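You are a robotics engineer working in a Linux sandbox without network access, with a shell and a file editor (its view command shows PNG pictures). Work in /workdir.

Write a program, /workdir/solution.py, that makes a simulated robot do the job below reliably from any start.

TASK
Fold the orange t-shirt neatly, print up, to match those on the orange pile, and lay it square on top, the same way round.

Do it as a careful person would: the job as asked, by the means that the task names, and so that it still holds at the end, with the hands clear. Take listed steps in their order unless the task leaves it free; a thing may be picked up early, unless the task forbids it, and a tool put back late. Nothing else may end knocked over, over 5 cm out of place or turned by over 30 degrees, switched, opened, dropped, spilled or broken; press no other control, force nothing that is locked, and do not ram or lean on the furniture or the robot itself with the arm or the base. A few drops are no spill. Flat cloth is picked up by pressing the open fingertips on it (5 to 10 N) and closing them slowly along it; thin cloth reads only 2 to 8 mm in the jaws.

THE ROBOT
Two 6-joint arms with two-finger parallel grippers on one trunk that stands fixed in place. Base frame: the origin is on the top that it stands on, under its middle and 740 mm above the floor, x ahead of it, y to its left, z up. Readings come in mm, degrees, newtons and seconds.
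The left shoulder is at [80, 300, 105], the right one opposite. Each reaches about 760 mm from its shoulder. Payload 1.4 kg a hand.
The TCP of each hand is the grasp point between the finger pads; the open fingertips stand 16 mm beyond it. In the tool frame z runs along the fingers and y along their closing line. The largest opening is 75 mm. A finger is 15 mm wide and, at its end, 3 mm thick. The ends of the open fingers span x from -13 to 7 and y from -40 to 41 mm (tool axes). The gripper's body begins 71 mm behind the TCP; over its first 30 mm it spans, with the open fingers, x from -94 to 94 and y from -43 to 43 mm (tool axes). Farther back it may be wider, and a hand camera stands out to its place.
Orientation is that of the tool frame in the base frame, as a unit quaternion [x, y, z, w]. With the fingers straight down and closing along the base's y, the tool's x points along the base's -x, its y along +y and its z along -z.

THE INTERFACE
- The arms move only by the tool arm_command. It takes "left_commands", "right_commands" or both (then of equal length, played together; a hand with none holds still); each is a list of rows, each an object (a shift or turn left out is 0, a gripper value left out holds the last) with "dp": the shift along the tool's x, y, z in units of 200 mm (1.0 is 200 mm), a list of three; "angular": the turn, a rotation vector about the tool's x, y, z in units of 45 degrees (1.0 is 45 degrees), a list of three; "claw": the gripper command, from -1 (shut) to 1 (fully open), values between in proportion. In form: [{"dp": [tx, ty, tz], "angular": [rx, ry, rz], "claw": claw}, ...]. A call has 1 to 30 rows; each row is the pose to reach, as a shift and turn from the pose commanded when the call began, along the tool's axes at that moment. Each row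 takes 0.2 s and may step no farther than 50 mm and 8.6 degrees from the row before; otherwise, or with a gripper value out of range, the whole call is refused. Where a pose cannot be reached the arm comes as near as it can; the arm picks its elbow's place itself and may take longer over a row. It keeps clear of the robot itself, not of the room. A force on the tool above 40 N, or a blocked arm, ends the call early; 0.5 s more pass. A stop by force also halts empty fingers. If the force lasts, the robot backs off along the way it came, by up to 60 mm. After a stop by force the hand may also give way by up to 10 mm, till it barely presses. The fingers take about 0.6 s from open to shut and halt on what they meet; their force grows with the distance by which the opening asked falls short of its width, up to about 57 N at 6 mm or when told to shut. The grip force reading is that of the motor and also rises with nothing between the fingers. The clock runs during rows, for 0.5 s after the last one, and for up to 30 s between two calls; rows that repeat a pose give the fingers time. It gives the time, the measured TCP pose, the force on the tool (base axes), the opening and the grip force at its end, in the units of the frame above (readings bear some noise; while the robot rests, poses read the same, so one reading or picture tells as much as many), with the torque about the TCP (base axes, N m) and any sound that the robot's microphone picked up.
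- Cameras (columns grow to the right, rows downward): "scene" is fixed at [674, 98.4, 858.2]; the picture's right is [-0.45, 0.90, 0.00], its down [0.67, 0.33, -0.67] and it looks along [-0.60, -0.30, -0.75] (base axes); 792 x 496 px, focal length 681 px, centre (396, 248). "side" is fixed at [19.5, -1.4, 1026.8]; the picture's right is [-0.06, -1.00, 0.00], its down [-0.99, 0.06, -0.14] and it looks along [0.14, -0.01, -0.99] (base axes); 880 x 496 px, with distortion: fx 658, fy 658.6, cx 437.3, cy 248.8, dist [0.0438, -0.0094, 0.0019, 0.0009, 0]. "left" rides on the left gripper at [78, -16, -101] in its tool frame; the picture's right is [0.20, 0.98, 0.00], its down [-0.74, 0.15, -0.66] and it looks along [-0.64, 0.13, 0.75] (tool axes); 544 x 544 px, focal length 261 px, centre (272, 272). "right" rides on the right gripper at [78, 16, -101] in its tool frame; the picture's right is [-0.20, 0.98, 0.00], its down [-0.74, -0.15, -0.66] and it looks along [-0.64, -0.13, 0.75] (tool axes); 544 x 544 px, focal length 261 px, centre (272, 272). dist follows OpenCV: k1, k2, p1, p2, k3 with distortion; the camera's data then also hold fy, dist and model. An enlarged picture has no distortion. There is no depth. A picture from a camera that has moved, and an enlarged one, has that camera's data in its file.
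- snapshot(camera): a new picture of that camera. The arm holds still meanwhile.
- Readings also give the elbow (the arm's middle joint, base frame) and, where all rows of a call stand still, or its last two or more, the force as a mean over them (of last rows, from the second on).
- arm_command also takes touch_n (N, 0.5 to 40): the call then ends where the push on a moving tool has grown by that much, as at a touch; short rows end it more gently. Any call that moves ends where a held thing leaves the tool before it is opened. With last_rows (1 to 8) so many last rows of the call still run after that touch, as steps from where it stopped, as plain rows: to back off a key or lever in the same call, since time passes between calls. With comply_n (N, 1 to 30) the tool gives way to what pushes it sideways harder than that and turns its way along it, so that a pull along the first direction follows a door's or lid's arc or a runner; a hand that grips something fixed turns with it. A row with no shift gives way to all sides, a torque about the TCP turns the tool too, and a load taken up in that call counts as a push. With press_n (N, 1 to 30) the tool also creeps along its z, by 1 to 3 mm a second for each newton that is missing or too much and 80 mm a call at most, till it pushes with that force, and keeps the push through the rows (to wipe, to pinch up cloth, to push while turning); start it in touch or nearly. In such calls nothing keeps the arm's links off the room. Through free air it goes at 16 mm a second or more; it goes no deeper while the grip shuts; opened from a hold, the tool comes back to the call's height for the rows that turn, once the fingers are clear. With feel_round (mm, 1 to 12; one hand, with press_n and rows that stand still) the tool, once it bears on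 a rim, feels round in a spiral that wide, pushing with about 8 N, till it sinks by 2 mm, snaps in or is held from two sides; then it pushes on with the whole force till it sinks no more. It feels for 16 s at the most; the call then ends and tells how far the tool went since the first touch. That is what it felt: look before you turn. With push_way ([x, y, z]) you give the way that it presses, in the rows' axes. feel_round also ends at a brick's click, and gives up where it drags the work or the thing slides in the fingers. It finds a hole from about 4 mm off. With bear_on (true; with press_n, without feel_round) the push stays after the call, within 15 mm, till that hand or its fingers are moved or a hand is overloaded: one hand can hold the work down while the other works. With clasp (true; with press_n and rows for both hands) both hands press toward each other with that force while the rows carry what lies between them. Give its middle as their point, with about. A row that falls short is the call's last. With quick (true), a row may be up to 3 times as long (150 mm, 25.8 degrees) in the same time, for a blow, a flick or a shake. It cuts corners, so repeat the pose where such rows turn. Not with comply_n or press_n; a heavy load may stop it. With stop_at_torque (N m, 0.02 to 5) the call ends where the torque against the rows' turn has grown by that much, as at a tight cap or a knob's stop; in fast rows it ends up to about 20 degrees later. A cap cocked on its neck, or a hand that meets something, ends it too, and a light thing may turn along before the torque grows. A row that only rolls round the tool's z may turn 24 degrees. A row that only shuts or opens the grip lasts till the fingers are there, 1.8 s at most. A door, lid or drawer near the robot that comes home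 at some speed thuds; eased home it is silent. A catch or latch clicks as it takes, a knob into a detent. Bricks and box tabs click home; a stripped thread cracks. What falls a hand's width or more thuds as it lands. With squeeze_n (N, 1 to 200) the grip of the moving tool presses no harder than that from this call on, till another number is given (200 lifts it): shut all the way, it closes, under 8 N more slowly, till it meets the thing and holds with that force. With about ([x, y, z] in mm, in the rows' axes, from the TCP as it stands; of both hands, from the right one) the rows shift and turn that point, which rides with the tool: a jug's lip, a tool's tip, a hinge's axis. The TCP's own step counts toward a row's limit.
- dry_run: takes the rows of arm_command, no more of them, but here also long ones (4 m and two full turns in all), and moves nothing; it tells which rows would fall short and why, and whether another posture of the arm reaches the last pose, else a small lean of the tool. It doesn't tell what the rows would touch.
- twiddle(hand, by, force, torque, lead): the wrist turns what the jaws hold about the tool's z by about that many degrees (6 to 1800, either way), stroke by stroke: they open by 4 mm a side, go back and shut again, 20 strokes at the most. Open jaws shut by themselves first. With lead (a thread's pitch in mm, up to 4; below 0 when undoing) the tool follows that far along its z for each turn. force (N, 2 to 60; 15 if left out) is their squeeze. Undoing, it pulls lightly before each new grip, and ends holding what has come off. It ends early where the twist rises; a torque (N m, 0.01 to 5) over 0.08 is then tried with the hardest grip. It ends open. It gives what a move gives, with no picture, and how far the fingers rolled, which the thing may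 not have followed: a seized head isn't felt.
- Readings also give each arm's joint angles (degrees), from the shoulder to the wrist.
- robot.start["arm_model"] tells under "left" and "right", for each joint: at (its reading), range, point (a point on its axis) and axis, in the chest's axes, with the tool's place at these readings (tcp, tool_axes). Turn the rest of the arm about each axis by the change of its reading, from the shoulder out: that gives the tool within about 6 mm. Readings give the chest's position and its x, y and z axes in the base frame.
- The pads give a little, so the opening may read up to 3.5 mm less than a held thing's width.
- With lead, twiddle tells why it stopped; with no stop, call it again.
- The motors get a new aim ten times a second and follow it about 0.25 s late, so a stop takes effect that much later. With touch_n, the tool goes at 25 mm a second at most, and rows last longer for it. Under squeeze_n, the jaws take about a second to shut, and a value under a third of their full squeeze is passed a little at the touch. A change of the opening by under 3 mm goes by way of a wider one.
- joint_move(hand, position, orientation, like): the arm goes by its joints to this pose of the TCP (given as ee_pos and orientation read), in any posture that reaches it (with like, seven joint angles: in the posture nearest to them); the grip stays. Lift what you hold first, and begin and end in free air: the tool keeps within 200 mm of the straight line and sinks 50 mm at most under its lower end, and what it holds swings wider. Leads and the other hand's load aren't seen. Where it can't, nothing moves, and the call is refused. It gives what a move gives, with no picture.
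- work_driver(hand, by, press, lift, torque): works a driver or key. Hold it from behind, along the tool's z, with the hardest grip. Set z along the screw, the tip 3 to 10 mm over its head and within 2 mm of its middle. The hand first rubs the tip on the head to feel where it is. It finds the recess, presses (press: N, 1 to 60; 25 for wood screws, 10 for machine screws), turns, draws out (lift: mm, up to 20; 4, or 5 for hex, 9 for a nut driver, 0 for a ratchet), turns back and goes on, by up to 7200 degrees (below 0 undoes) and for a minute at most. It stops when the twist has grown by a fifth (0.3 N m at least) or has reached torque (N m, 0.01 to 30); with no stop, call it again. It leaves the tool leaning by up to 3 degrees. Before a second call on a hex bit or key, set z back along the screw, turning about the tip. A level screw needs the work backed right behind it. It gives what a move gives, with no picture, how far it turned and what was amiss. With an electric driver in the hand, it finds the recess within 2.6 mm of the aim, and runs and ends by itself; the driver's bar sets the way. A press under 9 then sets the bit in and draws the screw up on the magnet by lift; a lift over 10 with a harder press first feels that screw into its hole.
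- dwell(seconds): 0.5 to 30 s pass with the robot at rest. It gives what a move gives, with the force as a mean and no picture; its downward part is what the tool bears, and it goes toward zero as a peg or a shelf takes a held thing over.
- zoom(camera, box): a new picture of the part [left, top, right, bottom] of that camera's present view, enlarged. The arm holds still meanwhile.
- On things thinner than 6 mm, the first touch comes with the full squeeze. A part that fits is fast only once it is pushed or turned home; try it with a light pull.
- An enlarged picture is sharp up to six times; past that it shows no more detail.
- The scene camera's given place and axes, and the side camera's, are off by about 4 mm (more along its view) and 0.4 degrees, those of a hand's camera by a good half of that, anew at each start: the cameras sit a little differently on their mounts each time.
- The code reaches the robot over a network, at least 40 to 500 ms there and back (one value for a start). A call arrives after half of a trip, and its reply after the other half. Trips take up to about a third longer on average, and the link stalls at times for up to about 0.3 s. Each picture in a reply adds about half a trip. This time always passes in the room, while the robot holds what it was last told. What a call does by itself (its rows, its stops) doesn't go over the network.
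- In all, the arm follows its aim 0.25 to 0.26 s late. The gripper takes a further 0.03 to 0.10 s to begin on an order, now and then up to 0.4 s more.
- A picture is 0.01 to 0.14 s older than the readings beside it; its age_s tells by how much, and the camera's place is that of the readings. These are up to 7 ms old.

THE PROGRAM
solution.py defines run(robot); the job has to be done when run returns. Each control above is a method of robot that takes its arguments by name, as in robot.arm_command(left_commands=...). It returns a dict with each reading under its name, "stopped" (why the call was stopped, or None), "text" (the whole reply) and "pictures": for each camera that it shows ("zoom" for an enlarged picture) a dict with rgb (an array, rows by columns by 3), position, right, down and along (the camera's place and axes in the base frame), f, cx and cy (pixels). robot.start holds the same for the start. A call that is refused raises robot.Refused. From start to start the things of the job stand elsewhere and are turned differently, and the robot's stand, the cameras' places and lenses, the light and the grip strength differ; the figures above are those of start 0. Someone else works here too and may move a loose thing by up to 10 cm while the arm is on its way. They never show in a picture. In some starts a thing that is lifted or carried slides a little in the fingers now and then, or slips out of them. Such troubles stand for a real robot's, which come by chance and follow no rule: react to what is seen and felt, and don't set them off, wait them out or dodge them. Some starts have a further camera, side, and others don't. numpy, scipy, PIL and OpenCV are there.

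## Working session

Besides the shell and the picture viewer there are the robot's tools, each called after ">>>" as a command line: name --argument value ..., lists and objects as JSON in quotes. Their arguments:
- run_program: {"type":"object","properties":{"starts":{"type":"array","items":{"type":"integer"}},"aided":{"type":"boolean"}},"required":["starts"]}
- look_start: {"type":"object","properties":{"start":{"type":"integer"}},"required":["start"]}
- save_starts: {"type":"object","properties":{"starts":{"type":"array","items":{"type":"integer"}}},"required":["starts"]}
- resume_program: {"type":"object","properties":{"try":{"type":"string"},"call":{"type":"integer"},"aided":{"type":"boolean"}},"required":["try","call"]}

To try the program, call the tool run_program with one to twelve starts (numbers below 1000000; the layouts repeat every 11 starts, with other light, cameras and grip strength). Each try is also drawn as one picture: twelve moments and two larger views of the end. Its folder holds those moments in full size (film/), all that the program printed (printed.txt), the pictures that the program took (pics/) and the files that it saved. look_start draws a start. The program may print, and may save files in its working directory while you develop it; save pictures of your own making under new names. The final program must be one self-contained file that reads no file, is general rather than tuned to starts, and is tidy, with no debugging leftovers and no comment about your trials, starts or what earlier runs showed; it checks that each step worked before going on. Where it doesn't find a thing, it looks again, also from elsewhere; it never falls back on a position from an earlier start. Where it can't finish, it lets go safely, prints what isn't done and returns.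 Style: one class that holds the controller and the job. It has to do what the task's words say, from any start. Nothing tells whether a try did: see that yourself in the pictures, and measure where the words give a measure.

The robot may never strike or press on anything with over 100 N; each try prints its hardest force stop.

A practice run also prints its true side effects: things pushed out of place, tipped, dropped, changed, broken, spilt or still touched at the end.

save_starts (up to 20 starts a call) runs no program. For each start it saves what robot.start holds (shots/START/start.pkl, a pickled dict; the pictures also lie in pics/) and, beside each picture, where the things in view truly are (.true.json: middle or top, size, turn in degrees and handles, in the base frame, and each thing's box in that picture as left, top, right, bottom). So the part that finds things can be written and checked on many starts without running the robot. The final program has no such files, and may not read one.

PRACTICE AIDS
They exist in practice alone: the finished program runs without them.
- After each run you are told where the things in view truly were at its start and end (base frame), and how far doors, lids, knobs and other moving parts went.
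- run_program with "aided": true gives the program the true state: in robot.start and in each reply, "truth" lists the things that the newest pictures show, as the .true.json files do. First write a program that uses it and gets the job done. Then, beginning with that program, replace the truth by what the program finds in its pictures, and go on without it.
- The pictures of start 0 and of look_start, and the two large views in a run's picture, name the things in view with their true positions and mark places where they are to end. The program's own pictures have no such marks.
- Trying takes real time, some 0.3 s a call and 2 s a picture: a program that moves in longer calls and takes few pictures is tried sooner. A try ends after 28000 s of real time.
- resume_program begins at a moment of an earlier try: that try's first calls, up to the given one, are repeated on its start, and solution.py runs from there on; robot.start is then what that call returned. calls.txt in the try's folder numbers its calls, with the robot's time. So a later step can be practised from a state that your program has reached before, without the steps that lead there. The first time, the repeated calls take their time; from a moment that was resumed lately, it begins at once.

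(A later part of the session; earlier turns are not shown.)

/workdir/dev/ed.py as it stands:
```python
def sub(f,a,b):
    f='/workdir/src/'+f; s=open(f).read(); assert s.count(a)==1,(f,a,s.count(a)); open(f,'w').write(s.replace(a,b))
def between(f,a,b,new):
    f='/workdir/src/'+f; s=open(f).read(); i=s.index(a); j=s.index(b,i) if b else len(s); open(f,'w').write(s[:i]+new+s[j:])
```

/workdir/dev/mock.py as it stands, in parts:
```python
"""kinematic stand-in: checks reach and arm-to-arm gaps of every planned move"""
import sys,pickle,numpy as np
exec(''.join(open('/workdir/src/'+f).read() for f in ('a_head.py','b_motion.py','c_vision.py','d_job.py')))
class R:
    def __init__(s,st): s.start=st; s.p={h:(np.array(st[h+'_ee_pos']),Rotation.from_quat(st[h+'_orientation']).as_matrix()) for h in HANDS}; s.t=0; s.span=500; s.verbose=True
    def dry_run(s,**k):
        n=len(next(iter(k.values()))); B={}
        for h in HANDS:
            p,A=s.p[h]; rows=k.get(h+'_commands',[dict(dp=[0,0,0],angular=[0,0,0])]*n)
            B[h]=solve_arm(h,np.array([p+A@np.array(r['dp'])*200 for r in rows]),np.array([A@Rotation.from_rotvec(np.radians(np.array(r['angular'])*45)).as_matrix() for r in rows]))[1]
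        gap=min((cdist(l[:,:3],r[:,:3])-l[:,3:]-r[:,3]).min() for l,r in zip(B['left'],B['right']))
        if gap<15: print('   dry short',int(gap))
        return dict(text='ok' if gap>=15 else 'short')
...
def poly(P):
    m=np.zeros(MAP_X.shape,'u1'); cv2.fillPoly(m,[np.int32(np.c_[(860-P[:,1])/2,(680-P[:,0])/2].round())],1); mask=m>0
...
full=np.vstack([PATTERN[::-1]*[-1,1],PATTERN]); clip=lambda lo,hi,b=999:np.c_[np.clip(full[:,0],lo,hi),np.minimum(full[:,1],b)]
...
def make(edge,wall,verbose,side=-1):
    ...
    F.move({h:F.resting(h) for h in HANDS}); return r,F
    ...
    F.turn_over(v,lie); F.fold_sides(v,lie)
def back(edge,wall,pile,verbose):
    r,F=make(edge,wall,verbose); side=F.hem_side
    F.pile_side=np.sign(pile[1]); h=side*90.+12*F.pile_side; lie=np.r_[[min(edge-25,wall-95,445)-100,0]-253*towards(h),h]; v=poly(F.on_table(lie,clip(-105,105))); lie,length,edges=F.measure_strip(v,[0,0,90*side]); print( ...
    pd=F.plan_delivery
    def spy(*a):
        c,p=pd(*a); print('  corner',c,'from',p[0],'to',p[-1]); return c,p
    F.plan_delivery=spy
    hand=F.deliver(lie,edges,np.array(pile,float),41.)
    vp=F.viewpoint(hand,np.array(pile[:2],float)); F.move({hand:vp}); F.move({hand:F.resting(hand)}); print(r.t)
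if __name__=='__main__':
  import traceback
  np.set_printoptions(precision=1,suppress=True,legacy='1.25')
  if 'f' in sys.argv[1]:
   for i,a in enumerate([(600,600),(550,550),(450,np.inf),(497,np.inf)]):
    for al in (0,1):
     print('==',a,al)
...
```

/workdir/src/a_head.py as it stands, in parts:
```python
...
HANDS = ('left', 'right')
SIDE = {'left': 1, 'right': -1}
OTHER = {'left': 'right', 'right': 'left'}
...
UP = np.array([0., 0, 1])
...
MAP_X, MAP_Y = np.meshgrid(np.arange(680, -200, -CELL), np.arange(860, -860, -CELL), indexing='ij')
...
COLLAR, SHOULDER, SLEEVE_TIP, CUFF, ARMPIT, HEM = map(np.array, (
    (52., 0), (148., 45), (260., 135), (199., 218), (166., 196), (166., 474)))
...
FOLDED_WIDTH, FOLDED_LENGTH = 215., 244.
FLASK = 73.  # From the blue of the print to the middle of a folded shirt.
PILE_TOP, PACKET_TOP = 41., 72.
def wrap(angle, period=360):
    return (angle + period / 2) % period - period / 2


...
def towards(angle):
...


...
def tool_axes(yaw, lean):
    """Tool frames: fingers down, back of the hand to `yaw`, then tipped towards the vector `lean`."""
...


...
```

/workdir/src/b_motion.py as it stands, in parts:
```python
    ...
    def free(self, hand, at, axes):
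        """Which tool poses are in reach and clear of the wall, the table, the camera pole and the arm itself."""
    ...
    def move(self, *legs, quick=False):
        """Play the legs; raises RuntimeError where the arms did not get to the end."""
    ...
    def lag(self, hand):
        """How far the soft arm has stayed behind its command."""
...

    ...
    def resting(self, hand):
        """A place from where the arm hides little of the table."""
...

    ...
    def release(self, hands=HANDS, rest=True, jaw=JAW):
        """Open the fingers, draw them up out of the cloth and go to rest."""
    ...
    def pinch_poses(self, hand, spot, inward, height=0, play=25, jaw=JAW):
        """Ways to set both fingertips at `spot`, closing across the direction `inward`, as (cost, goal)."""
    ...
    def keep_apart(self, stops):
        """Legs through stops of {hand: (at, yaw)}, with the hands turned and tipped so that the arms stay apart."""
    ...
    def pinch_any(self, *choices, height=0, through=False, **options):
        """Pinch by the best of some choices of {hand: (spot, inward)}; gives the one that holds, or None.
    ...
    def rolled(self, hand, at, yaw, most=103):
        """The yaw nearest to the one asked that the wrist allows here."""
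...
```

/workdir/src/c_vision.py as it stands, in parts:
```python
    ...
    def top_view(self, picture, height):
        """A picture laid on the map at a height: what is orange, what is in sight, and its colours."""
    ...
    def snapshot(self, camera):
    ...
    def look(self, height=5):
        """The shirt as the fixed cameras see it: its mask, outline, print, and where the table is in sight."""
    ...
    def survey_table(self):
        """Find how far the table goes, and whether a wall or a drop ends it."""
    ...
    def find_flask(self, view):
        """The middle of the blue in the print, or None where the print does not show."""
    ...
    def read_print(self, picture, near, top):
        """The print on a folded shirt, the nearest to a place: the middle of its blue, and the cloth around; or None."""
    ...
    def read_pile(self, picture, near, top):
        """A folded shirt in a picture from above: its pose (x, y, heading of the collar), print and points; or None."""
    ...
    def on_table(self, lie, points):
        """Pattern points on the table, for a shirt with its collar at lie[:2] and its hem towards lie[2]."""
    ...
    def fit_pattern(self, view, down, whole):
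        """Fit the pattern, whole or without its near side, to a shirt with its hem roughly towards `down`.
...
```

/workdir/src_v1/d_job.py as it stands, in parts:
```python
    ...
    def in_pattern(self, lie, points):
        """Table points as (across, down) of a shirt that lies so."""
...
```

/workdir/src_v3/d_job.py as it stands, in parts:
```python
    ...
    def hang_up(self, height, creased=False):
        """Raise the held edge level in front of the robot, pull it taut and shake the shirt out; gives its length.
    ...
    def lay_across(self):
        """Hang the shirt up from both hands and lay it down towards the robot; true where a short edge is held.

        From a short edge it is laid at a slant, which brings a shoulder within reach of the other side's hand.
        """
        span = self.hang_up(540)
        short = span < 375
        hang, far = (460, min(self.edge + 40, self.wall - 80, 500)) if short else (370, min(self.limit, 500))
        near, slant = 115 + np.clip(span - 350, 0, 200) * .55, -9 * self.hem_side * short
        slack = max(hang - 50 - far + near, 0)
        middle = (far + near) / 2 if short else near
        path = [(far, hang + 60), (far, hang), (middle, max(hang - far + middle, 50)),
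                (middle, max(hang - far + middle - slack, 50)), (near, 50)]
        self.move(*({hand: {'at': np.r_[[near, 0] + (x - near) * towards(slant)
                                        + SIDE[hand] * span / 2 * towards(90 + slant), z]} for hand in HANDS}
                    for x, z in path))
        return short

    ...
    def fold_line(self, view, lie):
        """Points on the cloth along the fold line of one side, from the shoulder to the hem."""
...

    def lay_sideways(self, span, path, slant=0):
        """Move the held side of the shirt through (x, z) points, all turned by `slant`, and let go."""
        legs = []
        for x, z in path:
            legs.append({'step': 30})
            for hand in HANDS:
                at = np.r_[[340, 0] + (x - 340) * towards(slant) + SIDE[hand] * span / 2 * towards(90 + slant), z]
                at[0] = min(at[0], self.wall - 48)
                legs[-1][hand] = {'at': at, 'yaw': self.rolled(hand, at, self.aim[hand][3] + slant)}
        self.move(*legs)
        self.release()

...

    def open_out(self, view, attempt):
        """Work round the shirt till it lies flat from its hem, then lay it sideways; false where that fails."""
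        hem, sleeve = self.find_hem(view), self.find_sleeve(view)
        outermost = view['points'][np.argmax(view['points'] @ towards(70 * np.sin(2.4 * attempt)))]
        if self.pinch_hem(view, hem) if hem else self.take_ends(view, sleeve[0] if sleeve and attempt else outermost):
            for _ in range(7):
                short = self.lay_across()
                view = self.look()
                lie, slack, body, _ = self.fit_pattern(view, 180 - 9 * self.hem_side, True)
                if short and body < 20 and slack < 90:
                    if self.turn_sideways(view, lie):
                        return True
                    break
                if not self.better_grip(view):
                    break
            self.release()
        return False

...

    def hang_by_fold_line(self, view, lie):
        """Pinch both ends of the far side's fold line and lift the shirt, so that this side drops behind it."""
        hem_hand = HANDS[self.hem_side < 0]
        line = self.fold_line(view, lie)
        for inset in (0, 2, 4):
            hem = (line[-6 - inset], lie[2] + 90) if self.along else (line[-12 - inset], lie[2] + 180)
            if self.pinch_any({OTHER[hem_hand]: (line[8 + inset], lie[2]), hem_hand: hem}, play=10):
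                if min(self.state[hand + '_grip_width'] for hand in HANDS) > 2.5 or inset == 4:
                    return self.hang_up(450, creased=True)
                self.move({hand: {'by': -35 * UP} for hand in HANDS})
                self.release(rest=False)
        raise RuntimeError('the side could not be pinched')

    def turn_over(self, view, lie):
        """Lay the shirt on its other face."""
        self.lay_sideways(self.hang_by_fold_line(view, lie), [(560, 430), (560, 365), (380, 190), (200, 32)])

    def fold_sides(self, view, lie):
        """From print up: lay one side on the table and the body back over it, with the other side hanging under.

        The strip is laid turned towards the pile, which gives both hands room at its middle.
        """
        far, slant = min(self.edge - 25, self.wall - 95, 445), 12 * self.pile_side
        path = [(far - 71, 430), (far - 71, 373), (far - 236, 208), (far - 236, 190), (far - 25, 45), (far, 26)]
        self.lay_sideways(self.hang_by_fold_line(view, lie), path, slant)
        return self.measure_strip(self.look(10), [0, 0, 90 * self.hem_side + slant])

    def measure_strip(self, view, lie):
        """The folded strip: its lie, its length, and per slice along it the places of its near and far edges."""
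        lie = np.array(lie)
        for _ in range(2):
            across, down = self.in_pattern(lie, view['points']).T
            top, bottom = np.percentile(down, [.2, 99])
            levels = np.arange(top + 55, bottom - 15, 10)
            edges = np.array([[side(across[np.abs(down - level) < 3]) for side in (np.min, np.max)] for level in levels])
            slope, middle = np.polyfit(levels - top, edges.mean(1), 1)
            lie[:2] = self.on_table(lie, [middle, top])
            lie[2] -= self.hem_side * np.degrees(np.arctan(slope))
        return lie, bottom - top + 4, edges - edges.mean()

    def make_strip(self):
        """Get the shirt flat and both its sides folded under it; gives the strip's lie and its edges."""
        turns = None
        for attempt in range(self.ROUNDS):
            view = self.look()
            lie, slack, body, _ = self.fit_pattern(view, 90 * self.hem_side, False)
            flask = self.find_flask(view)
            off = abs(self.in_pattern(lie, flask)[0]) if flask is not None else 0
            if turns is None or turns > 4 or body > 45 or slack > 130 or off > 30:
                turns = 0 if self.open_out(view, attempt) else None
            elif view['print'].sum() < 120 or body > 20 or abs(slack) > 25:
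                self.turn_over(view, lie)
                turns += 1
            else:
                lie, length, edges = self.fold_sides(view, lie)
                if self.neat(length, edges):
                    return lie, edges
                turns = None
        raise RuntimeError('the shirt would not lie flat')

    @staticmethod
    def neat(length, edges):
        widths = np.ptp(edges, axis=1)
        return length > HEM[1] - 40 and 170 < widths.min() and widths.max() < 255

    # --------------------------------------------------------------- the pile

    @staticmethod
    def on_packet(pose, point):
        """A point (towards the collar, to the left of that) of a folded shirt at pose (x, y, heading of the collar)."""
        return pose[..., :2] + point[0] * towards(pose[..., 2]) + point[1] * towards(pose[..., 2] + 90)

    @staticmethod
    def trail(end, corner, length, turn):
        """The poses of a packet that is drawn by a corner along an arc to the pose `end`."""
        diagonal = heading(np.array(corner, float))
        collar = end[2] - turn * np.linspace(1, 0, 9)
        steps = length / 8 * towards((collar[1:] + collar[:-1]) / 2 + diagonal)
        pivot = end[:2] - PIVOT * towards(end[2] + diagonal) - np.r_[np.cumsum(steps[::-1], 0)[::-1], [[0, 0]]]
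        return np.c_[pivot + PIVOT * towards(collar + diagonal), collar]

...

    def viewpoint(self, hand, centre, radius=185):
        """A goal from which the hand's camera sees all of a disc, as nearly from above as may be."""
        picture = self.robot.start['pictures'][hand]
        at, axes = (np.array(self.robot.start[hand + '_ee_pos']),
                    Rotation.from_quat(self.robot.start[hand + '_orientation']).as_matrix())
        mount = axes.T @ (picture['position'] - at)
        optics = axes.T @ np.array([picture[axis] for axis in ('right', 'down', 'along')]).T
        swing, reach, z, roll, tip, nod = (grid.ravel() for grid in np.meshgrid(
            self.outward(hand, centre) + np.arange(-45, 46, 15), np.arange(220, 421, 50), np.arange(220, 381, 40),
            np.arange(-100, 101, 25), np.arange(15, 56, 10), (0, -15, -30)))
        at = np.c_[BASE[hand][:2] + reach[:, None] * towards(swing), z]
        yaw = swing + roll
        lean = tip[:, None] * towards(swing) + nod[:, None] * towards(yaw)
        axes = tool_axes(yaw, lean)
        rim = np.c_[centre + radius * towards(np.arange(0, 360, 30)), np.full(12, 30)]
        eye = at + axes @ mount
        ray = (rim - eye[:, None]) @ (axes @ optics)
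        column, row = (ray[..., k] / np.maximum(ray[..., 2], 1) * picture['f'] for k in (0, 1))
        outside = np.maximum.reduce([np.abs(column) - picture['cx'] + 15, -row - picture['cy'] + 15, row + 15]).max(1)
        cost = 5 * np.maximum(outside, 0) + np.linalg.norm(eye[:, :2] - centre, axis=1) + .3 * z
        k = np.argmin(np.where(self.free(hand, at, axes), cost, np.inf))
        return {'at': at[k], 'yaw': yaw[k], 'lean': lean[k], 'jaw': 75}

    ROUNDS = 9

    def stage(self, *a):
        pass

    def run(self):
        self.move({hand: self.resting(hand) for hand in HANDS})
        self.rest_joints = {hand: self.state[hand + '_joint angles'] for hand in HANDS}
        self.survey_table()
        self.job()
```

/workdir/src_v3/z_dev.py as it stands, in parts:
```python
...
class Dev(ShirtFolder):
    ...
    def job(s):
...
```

```bash
cd /workdir; cat > /tmp/e3.py <<'E'
exec(open('/workdir/dev/ed.py').read())
sub('d_job.py',"""        hang, far = (460, min(self.edge + 40, self.wall - 80, 500)) if short else (370, min(self.limit, 500))
        near, slant = 115 + np.clip(span - 350, 0, 200) * .55, -9 * self.hem_side * short
""","""        hang, far = (460, min(self.edge - 5, self.wall - 80, 500)) if short else (370, min(self.limit, 500))
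        near, slant = (115 if far > 460 else 100) + np.clip(span - 350, 0, 200) * .55, -9 * self.hem_side * short
""")
between('d_job.py',"    def lay_sideways(self","    def open_out(self",'''    def lay_sideways(self, span, path, slant=0, shift=0):
        """Move the held side of the shirt through (x, z, extra height of the collar's end) points, and let go."""
        legs = []
        for x, z, extra in path:
            legs.append({'step': 30})
            for hand in HANDS:
                at = np.r_[[340, shift] + (x - 340) * towards(slant) + SIDE[hand] * span / 2 * towards(90 + slant),
                           z + extra * (SIDE[hand] != self.hem_side)]
                at[0] = min(at[0], self.wall - 48)
                legs[-1][hand] = {'at': at, 'yaw': self.rolled(hand, at, self.aim[hand][3] + slant)}
        self.move(*legs)
        self.release()

    def turn_sideways(self, view, lie):
        """With the hem in both hands, trade one corner for the other side's shoulder and lay the shirt sideways."""
        hand = HANDS[self.hem_side > 0]
        line = self.fold_line(view, lie)[8:]
        line = line[line[:, 0] <= self.limit]
        self.release([hand], rest=False)
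        shoulder = next((spot for spot in line[:40:5] if self.pinch_poses(hand, spot, lie[2], play=15)), line[40])
        if not self.pinch_any({hand: (shoulder, lie[2])}, play=15, through=True):
            return False
        self.lay_sideways(self.hang_up(450), SIDEWAYS, 5 * self.hem_side)
        return True

''')
sub('d_job.py',"""                lie, slack, body, _ = self.fit_pattern(view, 180 - 9 * self.hem_side, True)
                if short and body < 20 and slack < 90:
""","""                lie, slack, body, sleeves = self.fit_pattern(view, 180 - 9 * self.hem_side, True)
                if short and body < 32 and sleeves < 72 and slack < 160:
""")
between('d_job.py',"    def hang_by_fold_line(self","    def measure_strip(self",'''    def hang_by_fold_line(self, view, lie):
        """Pinch both ends of the far side's fold line and lift the shirt, so that this side drops behind it."""
        hem_hand = HANDS[self.hem_side < 0]
        line = self.fold_line(view, lie)
        if not self.pinch_any({OTHER[hem_hand]: (line[8], lie[2]), hem_hand: (line[-12], lie[2] + 180)},
                              play=10, through=True):
            raise RuntimeError('the side could not be pinched')
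        return self.hang_up(450, creased=True)

    def turn_over(self, view, lie):
        """Lay the shirt on its other face."""
        self.lay_sideways(self.hang_by_fold_line(view, lie), SIDEWAYS)

    def fold_sides(self, view, lie):
        """From print up: lay one side on the table and the body back over it, with the other side hanging under.

        The strip is laid turned towards the pile and off its side, which leaves room for the hands and for the pile.
        """
        far, slant = min(self.edge - 25, self.wall - 95, 445), 12 * self.pile_side
        path = np.array([(-111, 430, 0), (-111, 373, 0), (-244, 240, 15), (-135, 208, 10), (-60, 160, 0), (-12, 85, 0),
                         (0, 26, 0)]) + [far, 0, 0]
        self.lay_sideways(self.hang_by_fold_line(view, lie), path, slant, -40 * self.pile_side)
        return self.measure_strip(self.look(10), [0, 0, 90 * self.hem_side + slant])

''')
sub('a_head.py',"FLASK = 73.","SIDEWAYS = [(560, 430, 0), (560, 365, 0), (385, 190, 0), (200, 32, 0)]  # The hands' way in laying it on its side.\nFLASK = 73.")
between('d_job.py',"    def make_strip(self","    def viewpoint(self",'''    def make_strip(self):
        """Get the shirt flat and both its sides folded under it; gives the strip's lie and its edges."""
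        turns = None
        for attempt in range(self.ROUNDS):
            view = self.look()
            lie, slack, body, sleeves = self.fit_pattern(view, 90 * self.hem_side, False)
            flask = self.find_flask(view)
            off = self.in_pattern(lie, flask)[0] if flask is not None else 0
            flat = body < 20 and abs(slack) < 25 and sleeves < 45
            if turns is None and flat:
                turns = 0
            if turns is None or turns > 4 or body > 45 or slack > 130 or abs(off) > 50:
                turns = 0 if self.open_out(view, attempt) else None
                continue
            lie[:2] = self.on_table(lie, [.8 * off, 0])
            if view['print'].sum() < 120 or not flat:
                self.turn_over(view, lie)
                turns += 1
            else:
                lie, length, edges = self.fold_sides(view, lie)
                if self.neat(length, edges):
                    return lie, edges
                turns = None
        raise RuntimeError('the shirt would not lie flat')

    @staticmethod
    def neat(length, edges):
        widths = np.ptp(edges, axis=1)
        return length > HEM[1] - 40 and 170 < widths.min() and widths.max() < 255

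    # --------------------------------------------------------------- the pile

    @property
    def near_hand(self):
        return HANDS[self.pile_side < 0]

    @staticmethod
    def on_packet(pose, point):
        """A point (towards the collar, to the left of that) of a folded shirt at pose (x, y, heading of the collar)."""
        return pose[:2] + point[0] * towards(pose[2]) + point[1] * towards(pose[2] + 90)

    @staticmethod
    def in_packet(pose, points):
        return (points - pose[:2]) @ towards(pose[2] + np.array([0, 90])).T

    def beyond(self, pose, points):
        """How far points lie outside a folded shirt at that pose."""
        return (np.abs(self.in_packet(pose, points)) - [FOLDED_LENGTH / 2, FOLDED_WIDTH / 2]).max(-1)

    def find_pile(self):
        """Look for the pile on both sides of the robot; it settles which way round the shirt is folded."""
        shown = sum(self.top_view(self.snapshot(camera), PILE_TOP)[0] * np.sign(MAP_Y) * (np.abs(np.abs(MAP_Y) - 550) < 130)
                    for camera in self.cameras).sum()
        for x, hand in product((170, 330, 60), sorted(HANDS, key=lambda hand: -SIDE[hand] * shown)):
            near = np.array([x, 530 * SIDE[hand]])
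            self.move({hand: self.viewpoint(hand, near, 230)})
            found = self.read_pile(self.snapshot(hand), near, PILE_TOP)
            self.move({hand: self.resting(hand)})
            if found and SIDE[hand] * found[0][1] > 300:
                self.pile, self.pile_side = found[0], SIDE[hand]
                self.hem_side = SIDE[hand] if abs(wrap(self.pile[2])) < 90 else -SIDE[hand]
                return
        raise RuntimeError('the pile is not in sight')

    def overlook(self, near, top):
        """The pile from above, as read_pile gives it; where it is not found or not well in view, from a second place."""
        hand, found = self.near_hand, None
        for radius in (185, 250):
            self.move({hand: self.viewpoint(hand, near, radius)})
            found = self.read_pile(self.snapshot(hand), near, top) or found
            if found and np.linalg.norm(found[0][:2] - near) < 50:
                break
            near = found[0][:2] if found else near
        if not found:
            raise RuntimeError('the pile is not where it was')
        return found

    def locate_pile(self, near, top):
        """The pile's pose. The place of its print is read from close by, where the tilt of the hand does not tell."""
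        hand = self.near_hand
        pose, flask, _ = self.overlook(near[:2], top)
        yaw = self.outward(hand, flask)
        self.move({hand: {'at': np.r_[flask + 30 * towards(yaw), top + 60], 'yaw': yaw, 'lean': 0, 'jaw': 75}})
        close = self.read_print(self.snapshot(hand), flask, top)
        if close and np.linalg.norm(close[0] - flask) < 55:
            pose[:2] += close[0] - flask
        return pose

    def push(self, pose, way, distance, top):
        """Slide the pile along a heading with the open fingertips against its lowest shirt; gives its new pose."""
        hand = self.near_hand
        half = (FOLDED_LENGTH if abs(wrap(way - pose[2], 180)) < 45 else FOLDED_WIDTH) / 2
        for part, lean, back in product((1, .5), (22, 12, 0, -10), (0, 180)):
            tips = pose[:2] + np.linspace(-half - 42, part * distance - half - 8, 9)[:, None] * towards(way)
            outward = self.outward(hand, tips[4])
            yaw = outward + wrap(way + back - outward)
            axes = tool_axes(np.full(9, yaw), np.tile(lean * towards(way), (9, 1)))
            at = np.c_[tips, np.full(9, 9)] - 16 * axes[:, :, 2]
            if self.free(hand, at, axes).all() and self.free(hand, at + top * UP, axes).all():
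                break
        else:
            raise RuntimeError('the pile cannot be pushed from there')
        self.move({hand: {'at': np.r_[self.aim[hand][:2], max(self.aim[hand][2], top + 70)]}},
                  {hand: {'at': np.r_[at[0, :2], top + 70], 'yaw': yaw, 'lean': lean * towards(way), 'jaw': 75}},
                  {hand: {'at': at[0] + 25 * UP}})
        at[:, 2] += .7 * self.lag(hand)[2]
        self.move({hand: {'at': at[0]}, 'step': 15}, {hand: {'at': at[0] + 45 * np.r_[towards(way), 0]}, 'step': 12},
                  {hand: {'at': at[-1]}, 'step': 16})
        self.move({hand: {'by': np.r_[-30 * towards(way), 5]}}, {hand: {'by': (top + 40) * UP}})
        pose = pose + np.r_[part * distance * towards(way), 0]
        return pose if part == 1 else self.push(pose, way, distance / 2, top)

    def slide_pile(self, goal, top, tolerance, offset=(0, 0)):
        """Push the pile to a pose, along its sides and round the arm's foot, till it is seen to be there.

        `offset` is how far the middle of the uppermost shirt lies from the pile's.
        """
        for last in (False, False, False, True):
            gap = self.in_packet(np.r_[self.pile[:2], goal[2]], goal[:2])
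            if np.abs(gap).max() < tolerance and abs(wrap(self.pile[2] - goal[2])) < 12:
                return
            if last:
                raise RuntimeError('the pile would not slide')
            for k in (0, 1) if goal[0] > self.pile[0] else (1, 0):
                if abs(gap[k]) > tolerance / 2 or abs(wrap(self.pile[2] - goal[2])) >= 12:
                    self.pile = self.push(np.r_[self.pile[:2], goal[2]], goal[2] + 90 * k + 180 * (gap[k] < 0), abs(gap[k]), top)
            seen = self.locate_pile(self.pile, top)
            self.pile = np.r_[self.on_packet(seen, -np.array(offset)), seen[2]]

    def fetch_pile(self, lie, edges):
        """Slide the pile up to the strip, where both hands reach it."""
        self.pile = self.locate_pile(self.pile, PILE_TOP)
        if self.home is None:
            self.home = self.pile
        strip = self.on_table(lie, list(product(np.linspace(edges.min(), edges.max(), 9), np.linspace(0, HEM[1] + 5, 9))))
        places = (np.array([self.STAGE, self.pile_side * y, self.home[2]]) for y in range(280, 481, 5))
        place = next((place for place in places if self.beyond(place, strip).min() > 35), self.pile)
        self.slide_pile(place, PILE_TOP, 25)

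    STAGE = 300

    def deliver(self, lie, edges):
        """Lift the strip by its middle, which folds it in half, and lay it on the pile."""
        hand, fold = self.near_hand, FOLDED_LENGTH + 6
        ends = self.on_table(lie, np.c_[edges[18:22].mean(0) + [14, -14], [fold, fold]])
        spots = dict(zip((OTHER[hand], hand), ends[np.argsort(ends[:, 0])]))
        if not self.pinch_any({h: (spot, lie[2] + 90) for h, spot in spots.items()}, play=10, through=True):
            raise RuntimeError('the middle could not be pinched')
        collar = self.pile[2] + wrap(lie[2] + 180 - self.pile[2])
        middle = ends.mean(0)
        sides = {h: (spot - middle) @ towards(collar + 90) for h, spot in spots.items()}
        yaws = {h: self.aim[h][3] - collar for h in HANDS}

        def stop(middle, collar, z):
            ats = {h: np.r_[middle + sides[h] * towards(collar + 90), z] for h in HANDS}
            return {h: (at, self.rolled(h, at, yaws[h] + collar)) for h, at in ats.items()}

        laying = [stop(self.on_packet(self.pile, (back + 12 - FOLDED_LENGTH / 2, 0)), self.pile[2], PILE_TOP + z)
                  for back, z in ((220, 290), (220, 255), (185, 222), (140, 185), (92, 140), (45, 90), (0, 40))]
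        over = np.mean([laying[0][h][0] for h in HANDS], 0)
        carrying = [stop(middle, collar, z) for z in (110, 160, 210, 260)] + [
            stop(middle + k * (over[:2] - middle), collar + k * (self.pile[2] - collar), over[2]) for k in np.arange(0, 1, .1)]
        legs = self.keep_apart(carrying + laying)
        for part in (legs[:-6], legs[-6:-3], legs[-3:], legs[-1:]):
            lags = {h: .7 * self.lag(h) * (len(part) < 9) for h in HANDS}
            self.move(*({**{h: {**leg[h], 'at': leg[h]['at'] + lags[h]} for h in HANDS}, 'step': 25} for leg in part))
            self.stage('lay%d' % len(part), self.pile)
            if not all(map(self.holds, HANDS)):
                raise RuntimeError('the shirt slipped from a hand')
        self.release(jaw=28)

''')
between('d_job.py',"    ROUNDS = 9",None,'''    ROUNDS = 9

    def stage(self, *a):
        pass

    def run(self):
        self.move({hand: self.resting(hand) for hand in HANDS})
        self.rest_joints = {hand: self.state[hand + '_joint angles'] for hand in HANDS}
        self.survey_table()
        self.find_pile()
        self.job()
''')
E
python3 /tmp/e3.py
python3 - <<'E'
s=open('/workdir/dev/mock.py').read()
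i=s.index('def back('); j=s.index("if __name__")
s=s[:i]+'''def back(edge,wall,pile,verbose):
    r,F=make(edge,wall,verbose); side=F.hem_side; F.STAGE=int(os.environ.get('XS',300))
    F.pile_side=int(np.sign(pile[1])); h=side*90.+12*F.pile_side; lie=np.r_[[min(edge-25,wall-95,445)-100,-40*F.pile_side-21*F.pile_side]-245*towards(h),h]; v=poly(F.on_table(lie,clip(-105,105))); lie,length,edges=F.measure_strip(v,[0,0,90*side])
    F.snapshot=lambda c:None; F.read_pile=lambda p,near,top:(F.pile.copy(),F.on_packet(F.pile,(-73,0)),None); F.read_print=lambda *a:None
    pu=F.push
    def push(pose,way,d,top):
        o=pu(pose,way,d,top); print('  push',int(way),int(d),'lean',int(F.aim[F.near_hand][4:6]@towards(way)),'yaw',int(F.aim[F.near_hand][3]),o); return o
    F.push=push
    F.stage=lambda n,p:print('   ',n,[(np.int_(F.sent[h][0]).tolist(),int(np.degrees(np.arccos(-F.sent[h][1][2,2])))) for h in HANDS]) if n!='lay3' else 0
    F.pile=np.array(pile,float); hand=F.near_hand
    F.move({hand:F.viewpoint(hand,np.array([170,530*SIDE[hand]]),230)}); F.move({hand:F.resting(hand)})
    F.fetch_pile(lie,edges); F.move({hand:F.resting(hand)}); F.deliver(lie,edges); F.locate_pile(F.pile,72); F.slide_pile(F.home,72,20); F.move({hand:F.resting(hand)}); print(r.t)
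'''+s[j:]
s=s.replace("import sys,pickle","import os,sys,pickle").replace("class R:","class R:\n    Refused=KeyError").replace("for al in (0,1)","for al in (0,)")
open('/workdir/dev/mock.py','w').write(s)
E
python3 dev/mock.py fb 2>&1 | cut -c1-220
```

```text
== (600, 600) 0
  make 7 gap 489@0 low 63 bad [0, 0] ([320, 345, 360], 43) ([320, -345, 359], 43) 
  travel 15 gap 220@14 low 63 bad [0, 0] ([309, 290, 69], 0) ([300, -150, 69], 0) 
  pinch 15 gap 220@1 low 50 bad [0, 0] ([310, 290, 64], 0) ([300, -150, 64], 0) 
  hang_up 20 gap 220@0 low 63 bad [0, 0] ([385, 220, 540], 87) ([385, -220, 539], 87) 
  hang_up 1 gap 379@0 low 63 bad [0, 0] ([385, 240, 540], 86) ([385, -240, 539], 86) 
  hang_up 1 gap 409@0 low 63 bad [0, 0] ([385, 260, 540], 87) ([385, -260, 539], 86) 
  hang_up 1 gap 439@0 low 63 bad [0, 0] ([385, 280, 540], 87) ([385, -280, 539], 86) 
  hang_up 4 gap 443@2 low 63 bad [0, 0] ([385, 263, 540], 86) ([385, -263, 539], 86) 
  lay_across 18 gap 428@14 low 63 bad [0, 0] ([212, 264, 49], 0) ([212, -264, 49], 0) 
lay False
  release 5 gap 428@0 low 63 bad [0, 0] ([212, 264, 105], 0) ([212, -264, 105], 0) 
  travel 2 gap 428@0 low 63 bad [0, 0] ([239, 264, 155], 0) ([239, -264, 155], 0) 
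  travel 18 gap 69@18 low 63 bad [0, 0] ([530, 145, 69], 19) ([526, -146, 69], 30) 
  pinch 16 gap 69@16 low 18 bad [0, 0] ([530, 145, 64], 19) ([526, -146, 64], 30) 
  hang_up 24 gap 69@0 low 63 bad [0, 0] ([385, 146, 539], 86) ([384, -146, 539], 86) 
  hang_up 1 gap 253@0 low 63 bad [0, 0] ([385, 166, 539], 87) ([384, -166, 539], 87) 
  hang_up 1 gap 288@0 low 63 bad [0, 0] ([385, 186, 539], 87) ([384, -186, 539], 87) 
  hang_up 4 gap 298@2 low 63 bad [0, 0] ([385, 173, 539], 86) ([384, -173, 539], 86) 
  lay_across 23 gap 166@23 low 63 bad [0, 0] ([87, 171, 49], 0) ([142, -171, 49], 0) 
lay True
(array([569.9,  72.8, 189. ]), -2.7802551686941213, 2.4892733, 2.8172393)
  release 5 gap 166@0 low 63 bad [0, 0] ([87, 171, 105], 0) ([142, -171, 49], 0) 
  travel 4 gap 172@0 low 63 bad [0, 0] ([239, 171, 155], 0) ([142, -171, 49], 0) 
  travel 10 gap 129@6 low 63 bad [0, 0] ([520, -38, 69], 34) ([142, -171, 49], 0) 
  pinch 16 gap 144@13 low -1 bad [0, 0] ([520, -38, 64], 34) ([142, -171, 49], 0) 
  hang_up 14 gap 152@1 low 63 bad [0, 0] ([385, 200, 449], 65) ([384, -200, 449], 65) 
  hang_up 1 gap 342@0 low 63 bad [0, 0] ([385, 220, 449], 65) ([384, -220, 449], 65) 
  hang_up 4 gap 356@2 low 63 bad [0, 0] ([385, 210, 449], 65) ([384, -210, 449], 65) 
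  lay_sideways 27 gap 287@27 low 63 bad [0, 0] ([218, 222, 31], 0) ([182, -197, 31], 0) 
  release 5 gap 287@5 low 63 bad [0, 0] ([218, 222, 87], 0) ([182, -197, 87], 0) 
  travel 11 gap 287@0 low 63 bad [0, 0] ([320, 344, 359], 43) ([320, -344, 359], 43) 
[305. 253. -93.] (array([306.4, 253. , -93.1]), -0.6593636331412006, 2.5377648, 2.1758122)
  travel 15 gap 190@14 low 63 bad [0, 0] ([409, 201, 69], 0) ([383, -203, 69], 0) 
  pinch 15 gap 190@0 low 45 bad [0, 0] ([409, 201, 64], 0) ([383, -203, 64], 0) 
  hang_up 13 gap 190@1 low 63 bad [0, 0] ([385, 203, 449], 58) ([385, -203, 449], 58) 
  hang_up 1 gap 250@0 low 63 bad [0, 0] ([385, 223, 449], 58) ([385, -223, 449], 58) 
  hang_up 4 gap 259@2 low 63 bad [0, 0] ([385, 210, 449], 58) ([385, -210, 449], 58) 
  lay_sideways 27 gap 161@27 low 63 bad [0, 0] ([200, 210, 31], 0) ([199, -211, 31], 0) 
  release 5 gap 161@4 low 63 bad [0, 0] ([200, 210, 87], 0) ([199, -211, 87], 0) 
  travel 19 gap 161@0 low 63 bad [0, 0] ([320, 344, 359], 43) ([320, -344, 359], 43) 
  travel 15 gap 190@14 low 63 bad [0, 0] ([409, 201, 69], 0) ([383, -203, 69], 0) 
  pinch 15 gap 190@0 low 45 bad [0, 0] ([409, 201, 64], 0) ([383, -203, 64], 0) 
  hang_up 13 gap 190@1 low 63 bad [0, 0] ([385, 203, 449], 58) ([385, -203, 449], 58) 
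  hang_up 1 gap 250@0 low 63 bad [0, 0] ([385, 223, 449], 58) ([385, -223, 449], 58) 
  hang_up 4 gap 259@2 low 63 bad [0, 0] ([385, 210, 449], 58) ([385, -210, 449], 58) 
  lay_sideways 28 gap 210@22 low 63 bad [0, 0] ([486, 224, 25], 0) ([398, -188, 25], 0) 
  release 5 gap 215@0 low 63 bad [0, 0] ([486, 224, 81], 0) ([398, -188, 81], 0) 
  travel 20 gap 214@2 low 63 bad [0, 0] ([320, 344, 359], 43) ([320, -344, 359], 43) 
== (550, 550) 0
lay False
lay True
(array([569.9,  72.7, 189. ]), -2.821244487610181, 2.5390418, 2.795743)
[305. 253. -93.] (array([306.4, 253. , -93.1]), -0.6593636331412006, 2.5377648, 2.3717806)
== (450, inf) 0
lay False
lay True
(array([564.5,  71.6, 189. ]), 2.804198712728907, 2.608338, 4.340761)
[305. 253. -93.] (array([305.5, 253.7, -93.1]), -1.6405403505684473, 2.2275012, 0.0)
== (497, inf) 0
lay False
lay True
(array([565.4,  71.9, 189. ]), 1.9574919567978646, 2.5971918, 4.243176)
[305. 253. -93.] (array([306.3, 253. , -93.1]), -0.8086465988908269, 2.4475398, 2.8743107)
== 0 (450, inf, (205, 520, 180))
  push 360 95 lean 22 yaw 0 [300. 520. 180.]
  push 270 179 lean -10 yaw 90 [300. 340. 180.]
    lay15 [([189, 431, 331], 50), ([189, 248, 331], 69)]
    lay1 [([409, 431, 80], 14), ([409, 248, 81], 53)]
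  push 450 179 lean 22 yaw -89 [300. 520. 180.]
ERR                                          ~~~~~~~~~~~~^^^^^^^^^^^^^^
  File "<string>", line 1000, in slide_pile
  File "/workdir/dev/mock.py", line 66, in push
    o=pu(pose,way,d,top); print('  push',int(way),int(d),'lean',int(F.aim[F.near_hand][4:6]@towards(way)),'yaw',int(F.aim[F.near_hand][3]),o); return o
  File "<string>", line 976, in push
RuntimeError: the pile cannot be pushed from there

== 1 (550, 550, (106, -549, 30))
  push 30 252 lean 12 yaw -150 [ 324.7 -422.7   30. ]
  push 120 49 lean 0 yaw -59 [ 300. -380.   30.]
    lay15 [([349, -245, 331], 76), ([440, -404, 331], 48)]
  deliver 9 gap 22@9 low 63 bad [0, 0] ([159, -355, 80], 57) ([250, -514, 80], 25) ('body', [149, -312, 136], 'up', [70, -317, 105])
  deliver 1 gap 22@0 low 63 bad [0, 0] ([159, -355, 80], 57) ([250, -514, 80], 25) ('body', [149, -312, 136], 'up', [70, -317, 105])
    lay1 [([159, -355, 81], 57), ([250, -514, 81], 25)]
  release 5 gap 17@4 low 63 bad [0, 0] ([159, -355, 136], 62) ([250, -514, 136], 25) ('body', [149, -309, 162], 'up', [68, -314, 170])
  travel 23 gap 19@0 low 63 bad [0, 0] ([320, 344, 359], 43) ([320, -344, 359], 43) ('body', [148, -308, 189], 'up', [68, -314, 170])
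  push 300 49 lean 22 yaw -60 [ 324.7 -422.7   30. ]
ERR                                          ~~~~~~~~~~~~^^^^^^^^^^^^^^
  File "<string>", line 1000, in slide_pile
  File "/workdir/dev/mock.py", line 66, in push
    o=pu(pose,way,d,top); print('  push',int(way),int(d),'lean',int(F.aim[F.near_hand][4:6]@towards(way)),'yaw',int(F.aim[F.near_hand][3]),o); return o
  File "<string>", line 976, in push
RuntimeError: the pile cannot be pushed from there

== 2 (600, 600, (123, -561, 3))
  push 3 187 lean 22 yaw -177 [ 310.5 -551.2    3. ]
ERR ~~~~~~~~~~~~^^^^^^^^^^^
  File "<string>", line 1012, in fetch_pile
  File "<string>", line 1000, in slide_pile
  File "/workdir/dev/mock.py", line 66, in push
    o=pu(pose,way,d,top); print('  push',int(way),int(d),'lean',int(F.aim[F.near_hand][4:6]@towards(way)),'yaw',int(F.aim[F.near_hand][3]),o); return o
  File "<string>", line 976, in push
RuntimeError: the pile cannot be pushed from there

== 3 (600, 600, (192, -582, -13))
  push -13 48 lean 22 yaw -13 [ 239.3 -592.9  -13. ]
  push 77 269 lean -10 yaw -103 [ 300. -330.  -13.]
    lay15 [([427, -265, 331], 86), ([386, -443, 331], 39)]
    lay1 [([213, -216, 81], 40), ([172, -394, 81], 15)]
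  push 257 269 lean 11 yaw 77 [ 239.3 -592.9  -13. ]
ERR                                          ~~~~~~~~~~~~^^^^^^^^^^^^^^
  File "<string>", line 1000, in slide_pile
  File "/workdir/dev/mock.py", line 66, in push
    o=pu(pose,way,d,top); print('  push',int(way),int(d),'lean',int(F.aim[F.near_hand][4:6]@towards(way)),'yaw',int(F.aim[F.near_hand][3]),o); return o
  File "<string>", line 976, in push
RuntimeError: the pile cannot be pushed from there

== 4 (497, inf, (271, 509, 182))
  push 362 22 lean 22 yaw 2 [293.9 509.8 182. ]
  push 272 174 lean 0 yaw 92 [300. 335. 182.]
    lay15 [([186, 422, 331], 59), ([193, 239, 331], 65)]
    lay1 [([406, 430, 80], 11), ([413, 247, 81], 55)]
  push 452 174 lean 22 yaw -88 [293.9 509.8 182. ]
  push 182 22 lean -10 yaw 2 [271. 509. 182.]
109.99999999999999
== 5 (600, 600, (187, -554, 31))
  push 31 183 lean 22 yaw -149 [ 344.6 -459.3   31. ]
  push 121 86 lean -10 yaw -58 [ 300. -385.   31.]
    lay15 [([347, -249, 331], 76), ([441, -406, 331], 48)]
  deliver 9 gap 16@9 low 58 bad [0, 0] ([158, -363, 80], 62) ([252, -520, 80], 25) ('body', [145, -315, 132], 'up', [70, -317, 105])
  deliver 1 gap 16@0 low 58 bad [0, 0] ([158, -363, 80], 62) ([252, -520, 80], 25) ('body', [145, -315, 132], 'up', [70, -317, 105])
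    lay1 [([158, -363, 81], 62), ([252, -520, 81], 25)]
  release 5 gap 12@4 low 58 bad [0, 0] ([158, -363, 136], 63) ([252, -520, 137], 25) ('body', [145, -315, 163], 'up', [69, -315, 171])
  travel 23 gap 13@0 low 63 bad [0, 0] ([320, 344, 359], 43) ([320, -345, 360], 43) ('body', [144, -314, 187], 'up', [69, -315, 170])
  push 301 86 lean 22 yaw -58 [ 344.6 -459.3   31. ]
ERR                                          ~~~~~~~~~~~~^^^^^^^^^^^^^^
  File "<string>", line 1000, in slide_pile
  File "/workdir/dev/mock.py", line 66, in push
    o=pu(pose,way,d,top); print('  push',int(way),int(d),'lean',int(F.aim[F.near_hand][4:6]@towards(way)),'yaw',int(F.aim[F.near_hand][3]),o); return o
  File "<string>", line 976, in push
RuntimeError: the pile cannot be pushed from there

== 6 (600, 600, (207, -536, 16))
  push 16 132 lean 22 yaw 16 [ 334.3 -499.5   16. ]
  push 106 124 lean -10 yaw -74 [ 300. -380.   16.]
    lay15 [([380, -261, 331], 83), ([430, -437, 331], 46)]
    lay1 [([169, -322, 81], 52), ([219, -498, 81], 25)]
  push 286 124 lean 21 yaw -74 [ 334.3 -499.5   16. ]
ERR                                          ~~~~~~~~~~~~^^^^^^^^^^^^^^
  File "<string>", line 1000, in slide_pile
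  File "/workdir/dev/mock.py", line 66, in push
    o=pu(pose,way,d,top); print('  push',int(way),int(d),'lean',int(F.aim[F.near_hand][4:6]@towards(way)),'yaw',int(F.aim[F.near_hand][3]),o); return o
  File "<string>", line 976, in push
RuntimeError: the pile cannot be pushed from there

== 7 (600, 600, (240, -520, -1))
  push -1 56 lean 22 yaw -1 [ 296.8 -521.    -1. ]
  push 89 181 lean 0 yaw -90 [ 300. -340.   -1.]
    lay15 [([411, -250, 331], 83), ([408, -433, 331], 46)]
    lay1 [([191, -246, 81], 37), ([188, -429, 81], 17)]
  push 269 181 lean 22 yaw 89 [ 296.8 -521.    -1. ]
  push 179 56 lean -10 yaw 0 [ 240. -520.   -1.]
108.6
== 8 (600, 600, (176, -505, 17))
  push 17 155 lean 22 yaw -163 [ 324.3 -459.6   17. ]
  push 107 83 lean 0 yaw -73 [ 300. -380.   17.]
    lay15 [([378, -260, 331], 83), ([431, -435, 331], 46)]
    lay1 [([168, -324, 81], 52), ([221, -499, 81], 25)]
  push 287 83 lean 21 yaw -73 [ 324.3 -459.6   17. ]
ERR                                          ~~~~~~~~~~~~^^^^^^^^^^^^^^
  File "<string>", line 1000, in slide_pile
  File "/workdir/dev/mock.py", line 66, in push
    o=pu(pose,way,d,top); print('  push',int(way),int(d),'lean',int(F.aim[F.near_hand][4:6]@towards(way)),'yaw',int(F.aim[F.near_hand][3]),o); return o
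  File "<string>", line 976, in push
RuntimeError: the pile cannot be pushed from there

== 9 (600, 600, (111, -567, -20))
  push -20 101 lean 22 yaw -20 [ 206.5 -601.8  -20. ]
  push 70 273 lean -10 yaw -110 [ 300. -345.  -20.]
    lay15 [([434, -296, 331], 99), ([372, -468, 331], 39)]
    lay1 [([227, -221, 81], 39), ([165, -393, 80], 19)]
  push 250 273 lean 12 yaw 69 [ 206.5 -601.8  -20. ]
ERR                                          ~~~~~~~~~~~~^^^^^^^^^^^^^^
  File "<string>", line 1000, in slide_pile
  File "/workdir/dev/mock.py", line 66, in push
    o=pu(pose,way,d,top); print('  push',int(way),int(d),'lean',int(F.aim[F.near_hand][4:6]@towards(way)),'yaw',int(F.aim[F.near_hand][3]),o); return o
  File "<string>", line 976, in push
RuntimeError: the pile cannot be pushed from there

== 10 (600, 600, (180, -536, 30))
  push 30 181 lean 22 yaw -150 [ 337.5 -445.    30. ]
  push 120 75 lean -10 yaw -59 [ 300. -380.   30.]
    lay15 [([349, -245, 331], 76), ([440, -404, 331], 48)]
  deliver 9 gap 22@9 low 63 bad [0, 0] ([159, -355, 80], 57) ([250, -514, 80], 25) ('body', [149, -312, 136], 'up', [70, -317, 105])
  deliver 1 gap 22@0 low 63 bad [0, 0] ([159, -355, 80], 57) ([250, -514, 80], 25) ('body', [149, -312, 136], 'up', [70, -317, 105])
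    lay1 [([159, -355, 81], 57), ([250, -514, 81], 25)]
  release 5 gap 17@4 low 63 bad [0, 0] ([159, -355, 137], 62) ([250, -514, 137], 25) ('body', [149, -309, 162], 'up', [68, -314, 170])
  travel 23 gap 19@0 low 63 bad [0, 0] ([320, 344, 359], 43) ([320, -345, 360], 43) ('body', [148, -308, 189], 'up', [68, -314, 170])
  push 300 75 lean 22 yaw -59 [ 337.5 -445.    30. ]
ERR                                          ~~~~~~~~~~~~^^^^^^^^^^^^^^
  File "<string>", line 1000, in slide_pile
  File "/workdir/dev/mock.py", line 66, in push
    o=pu(pose,way,d,top); print('  push',int(way),int(d),'lean',int(F.aim[F.near_hand][4:6]@towards(way)),'yaw',int(F.aim[F.near_hand][3]),o); return o
  File "<string>", line 976, in push
RuntimeError: the pile cannot be pushed from there
```

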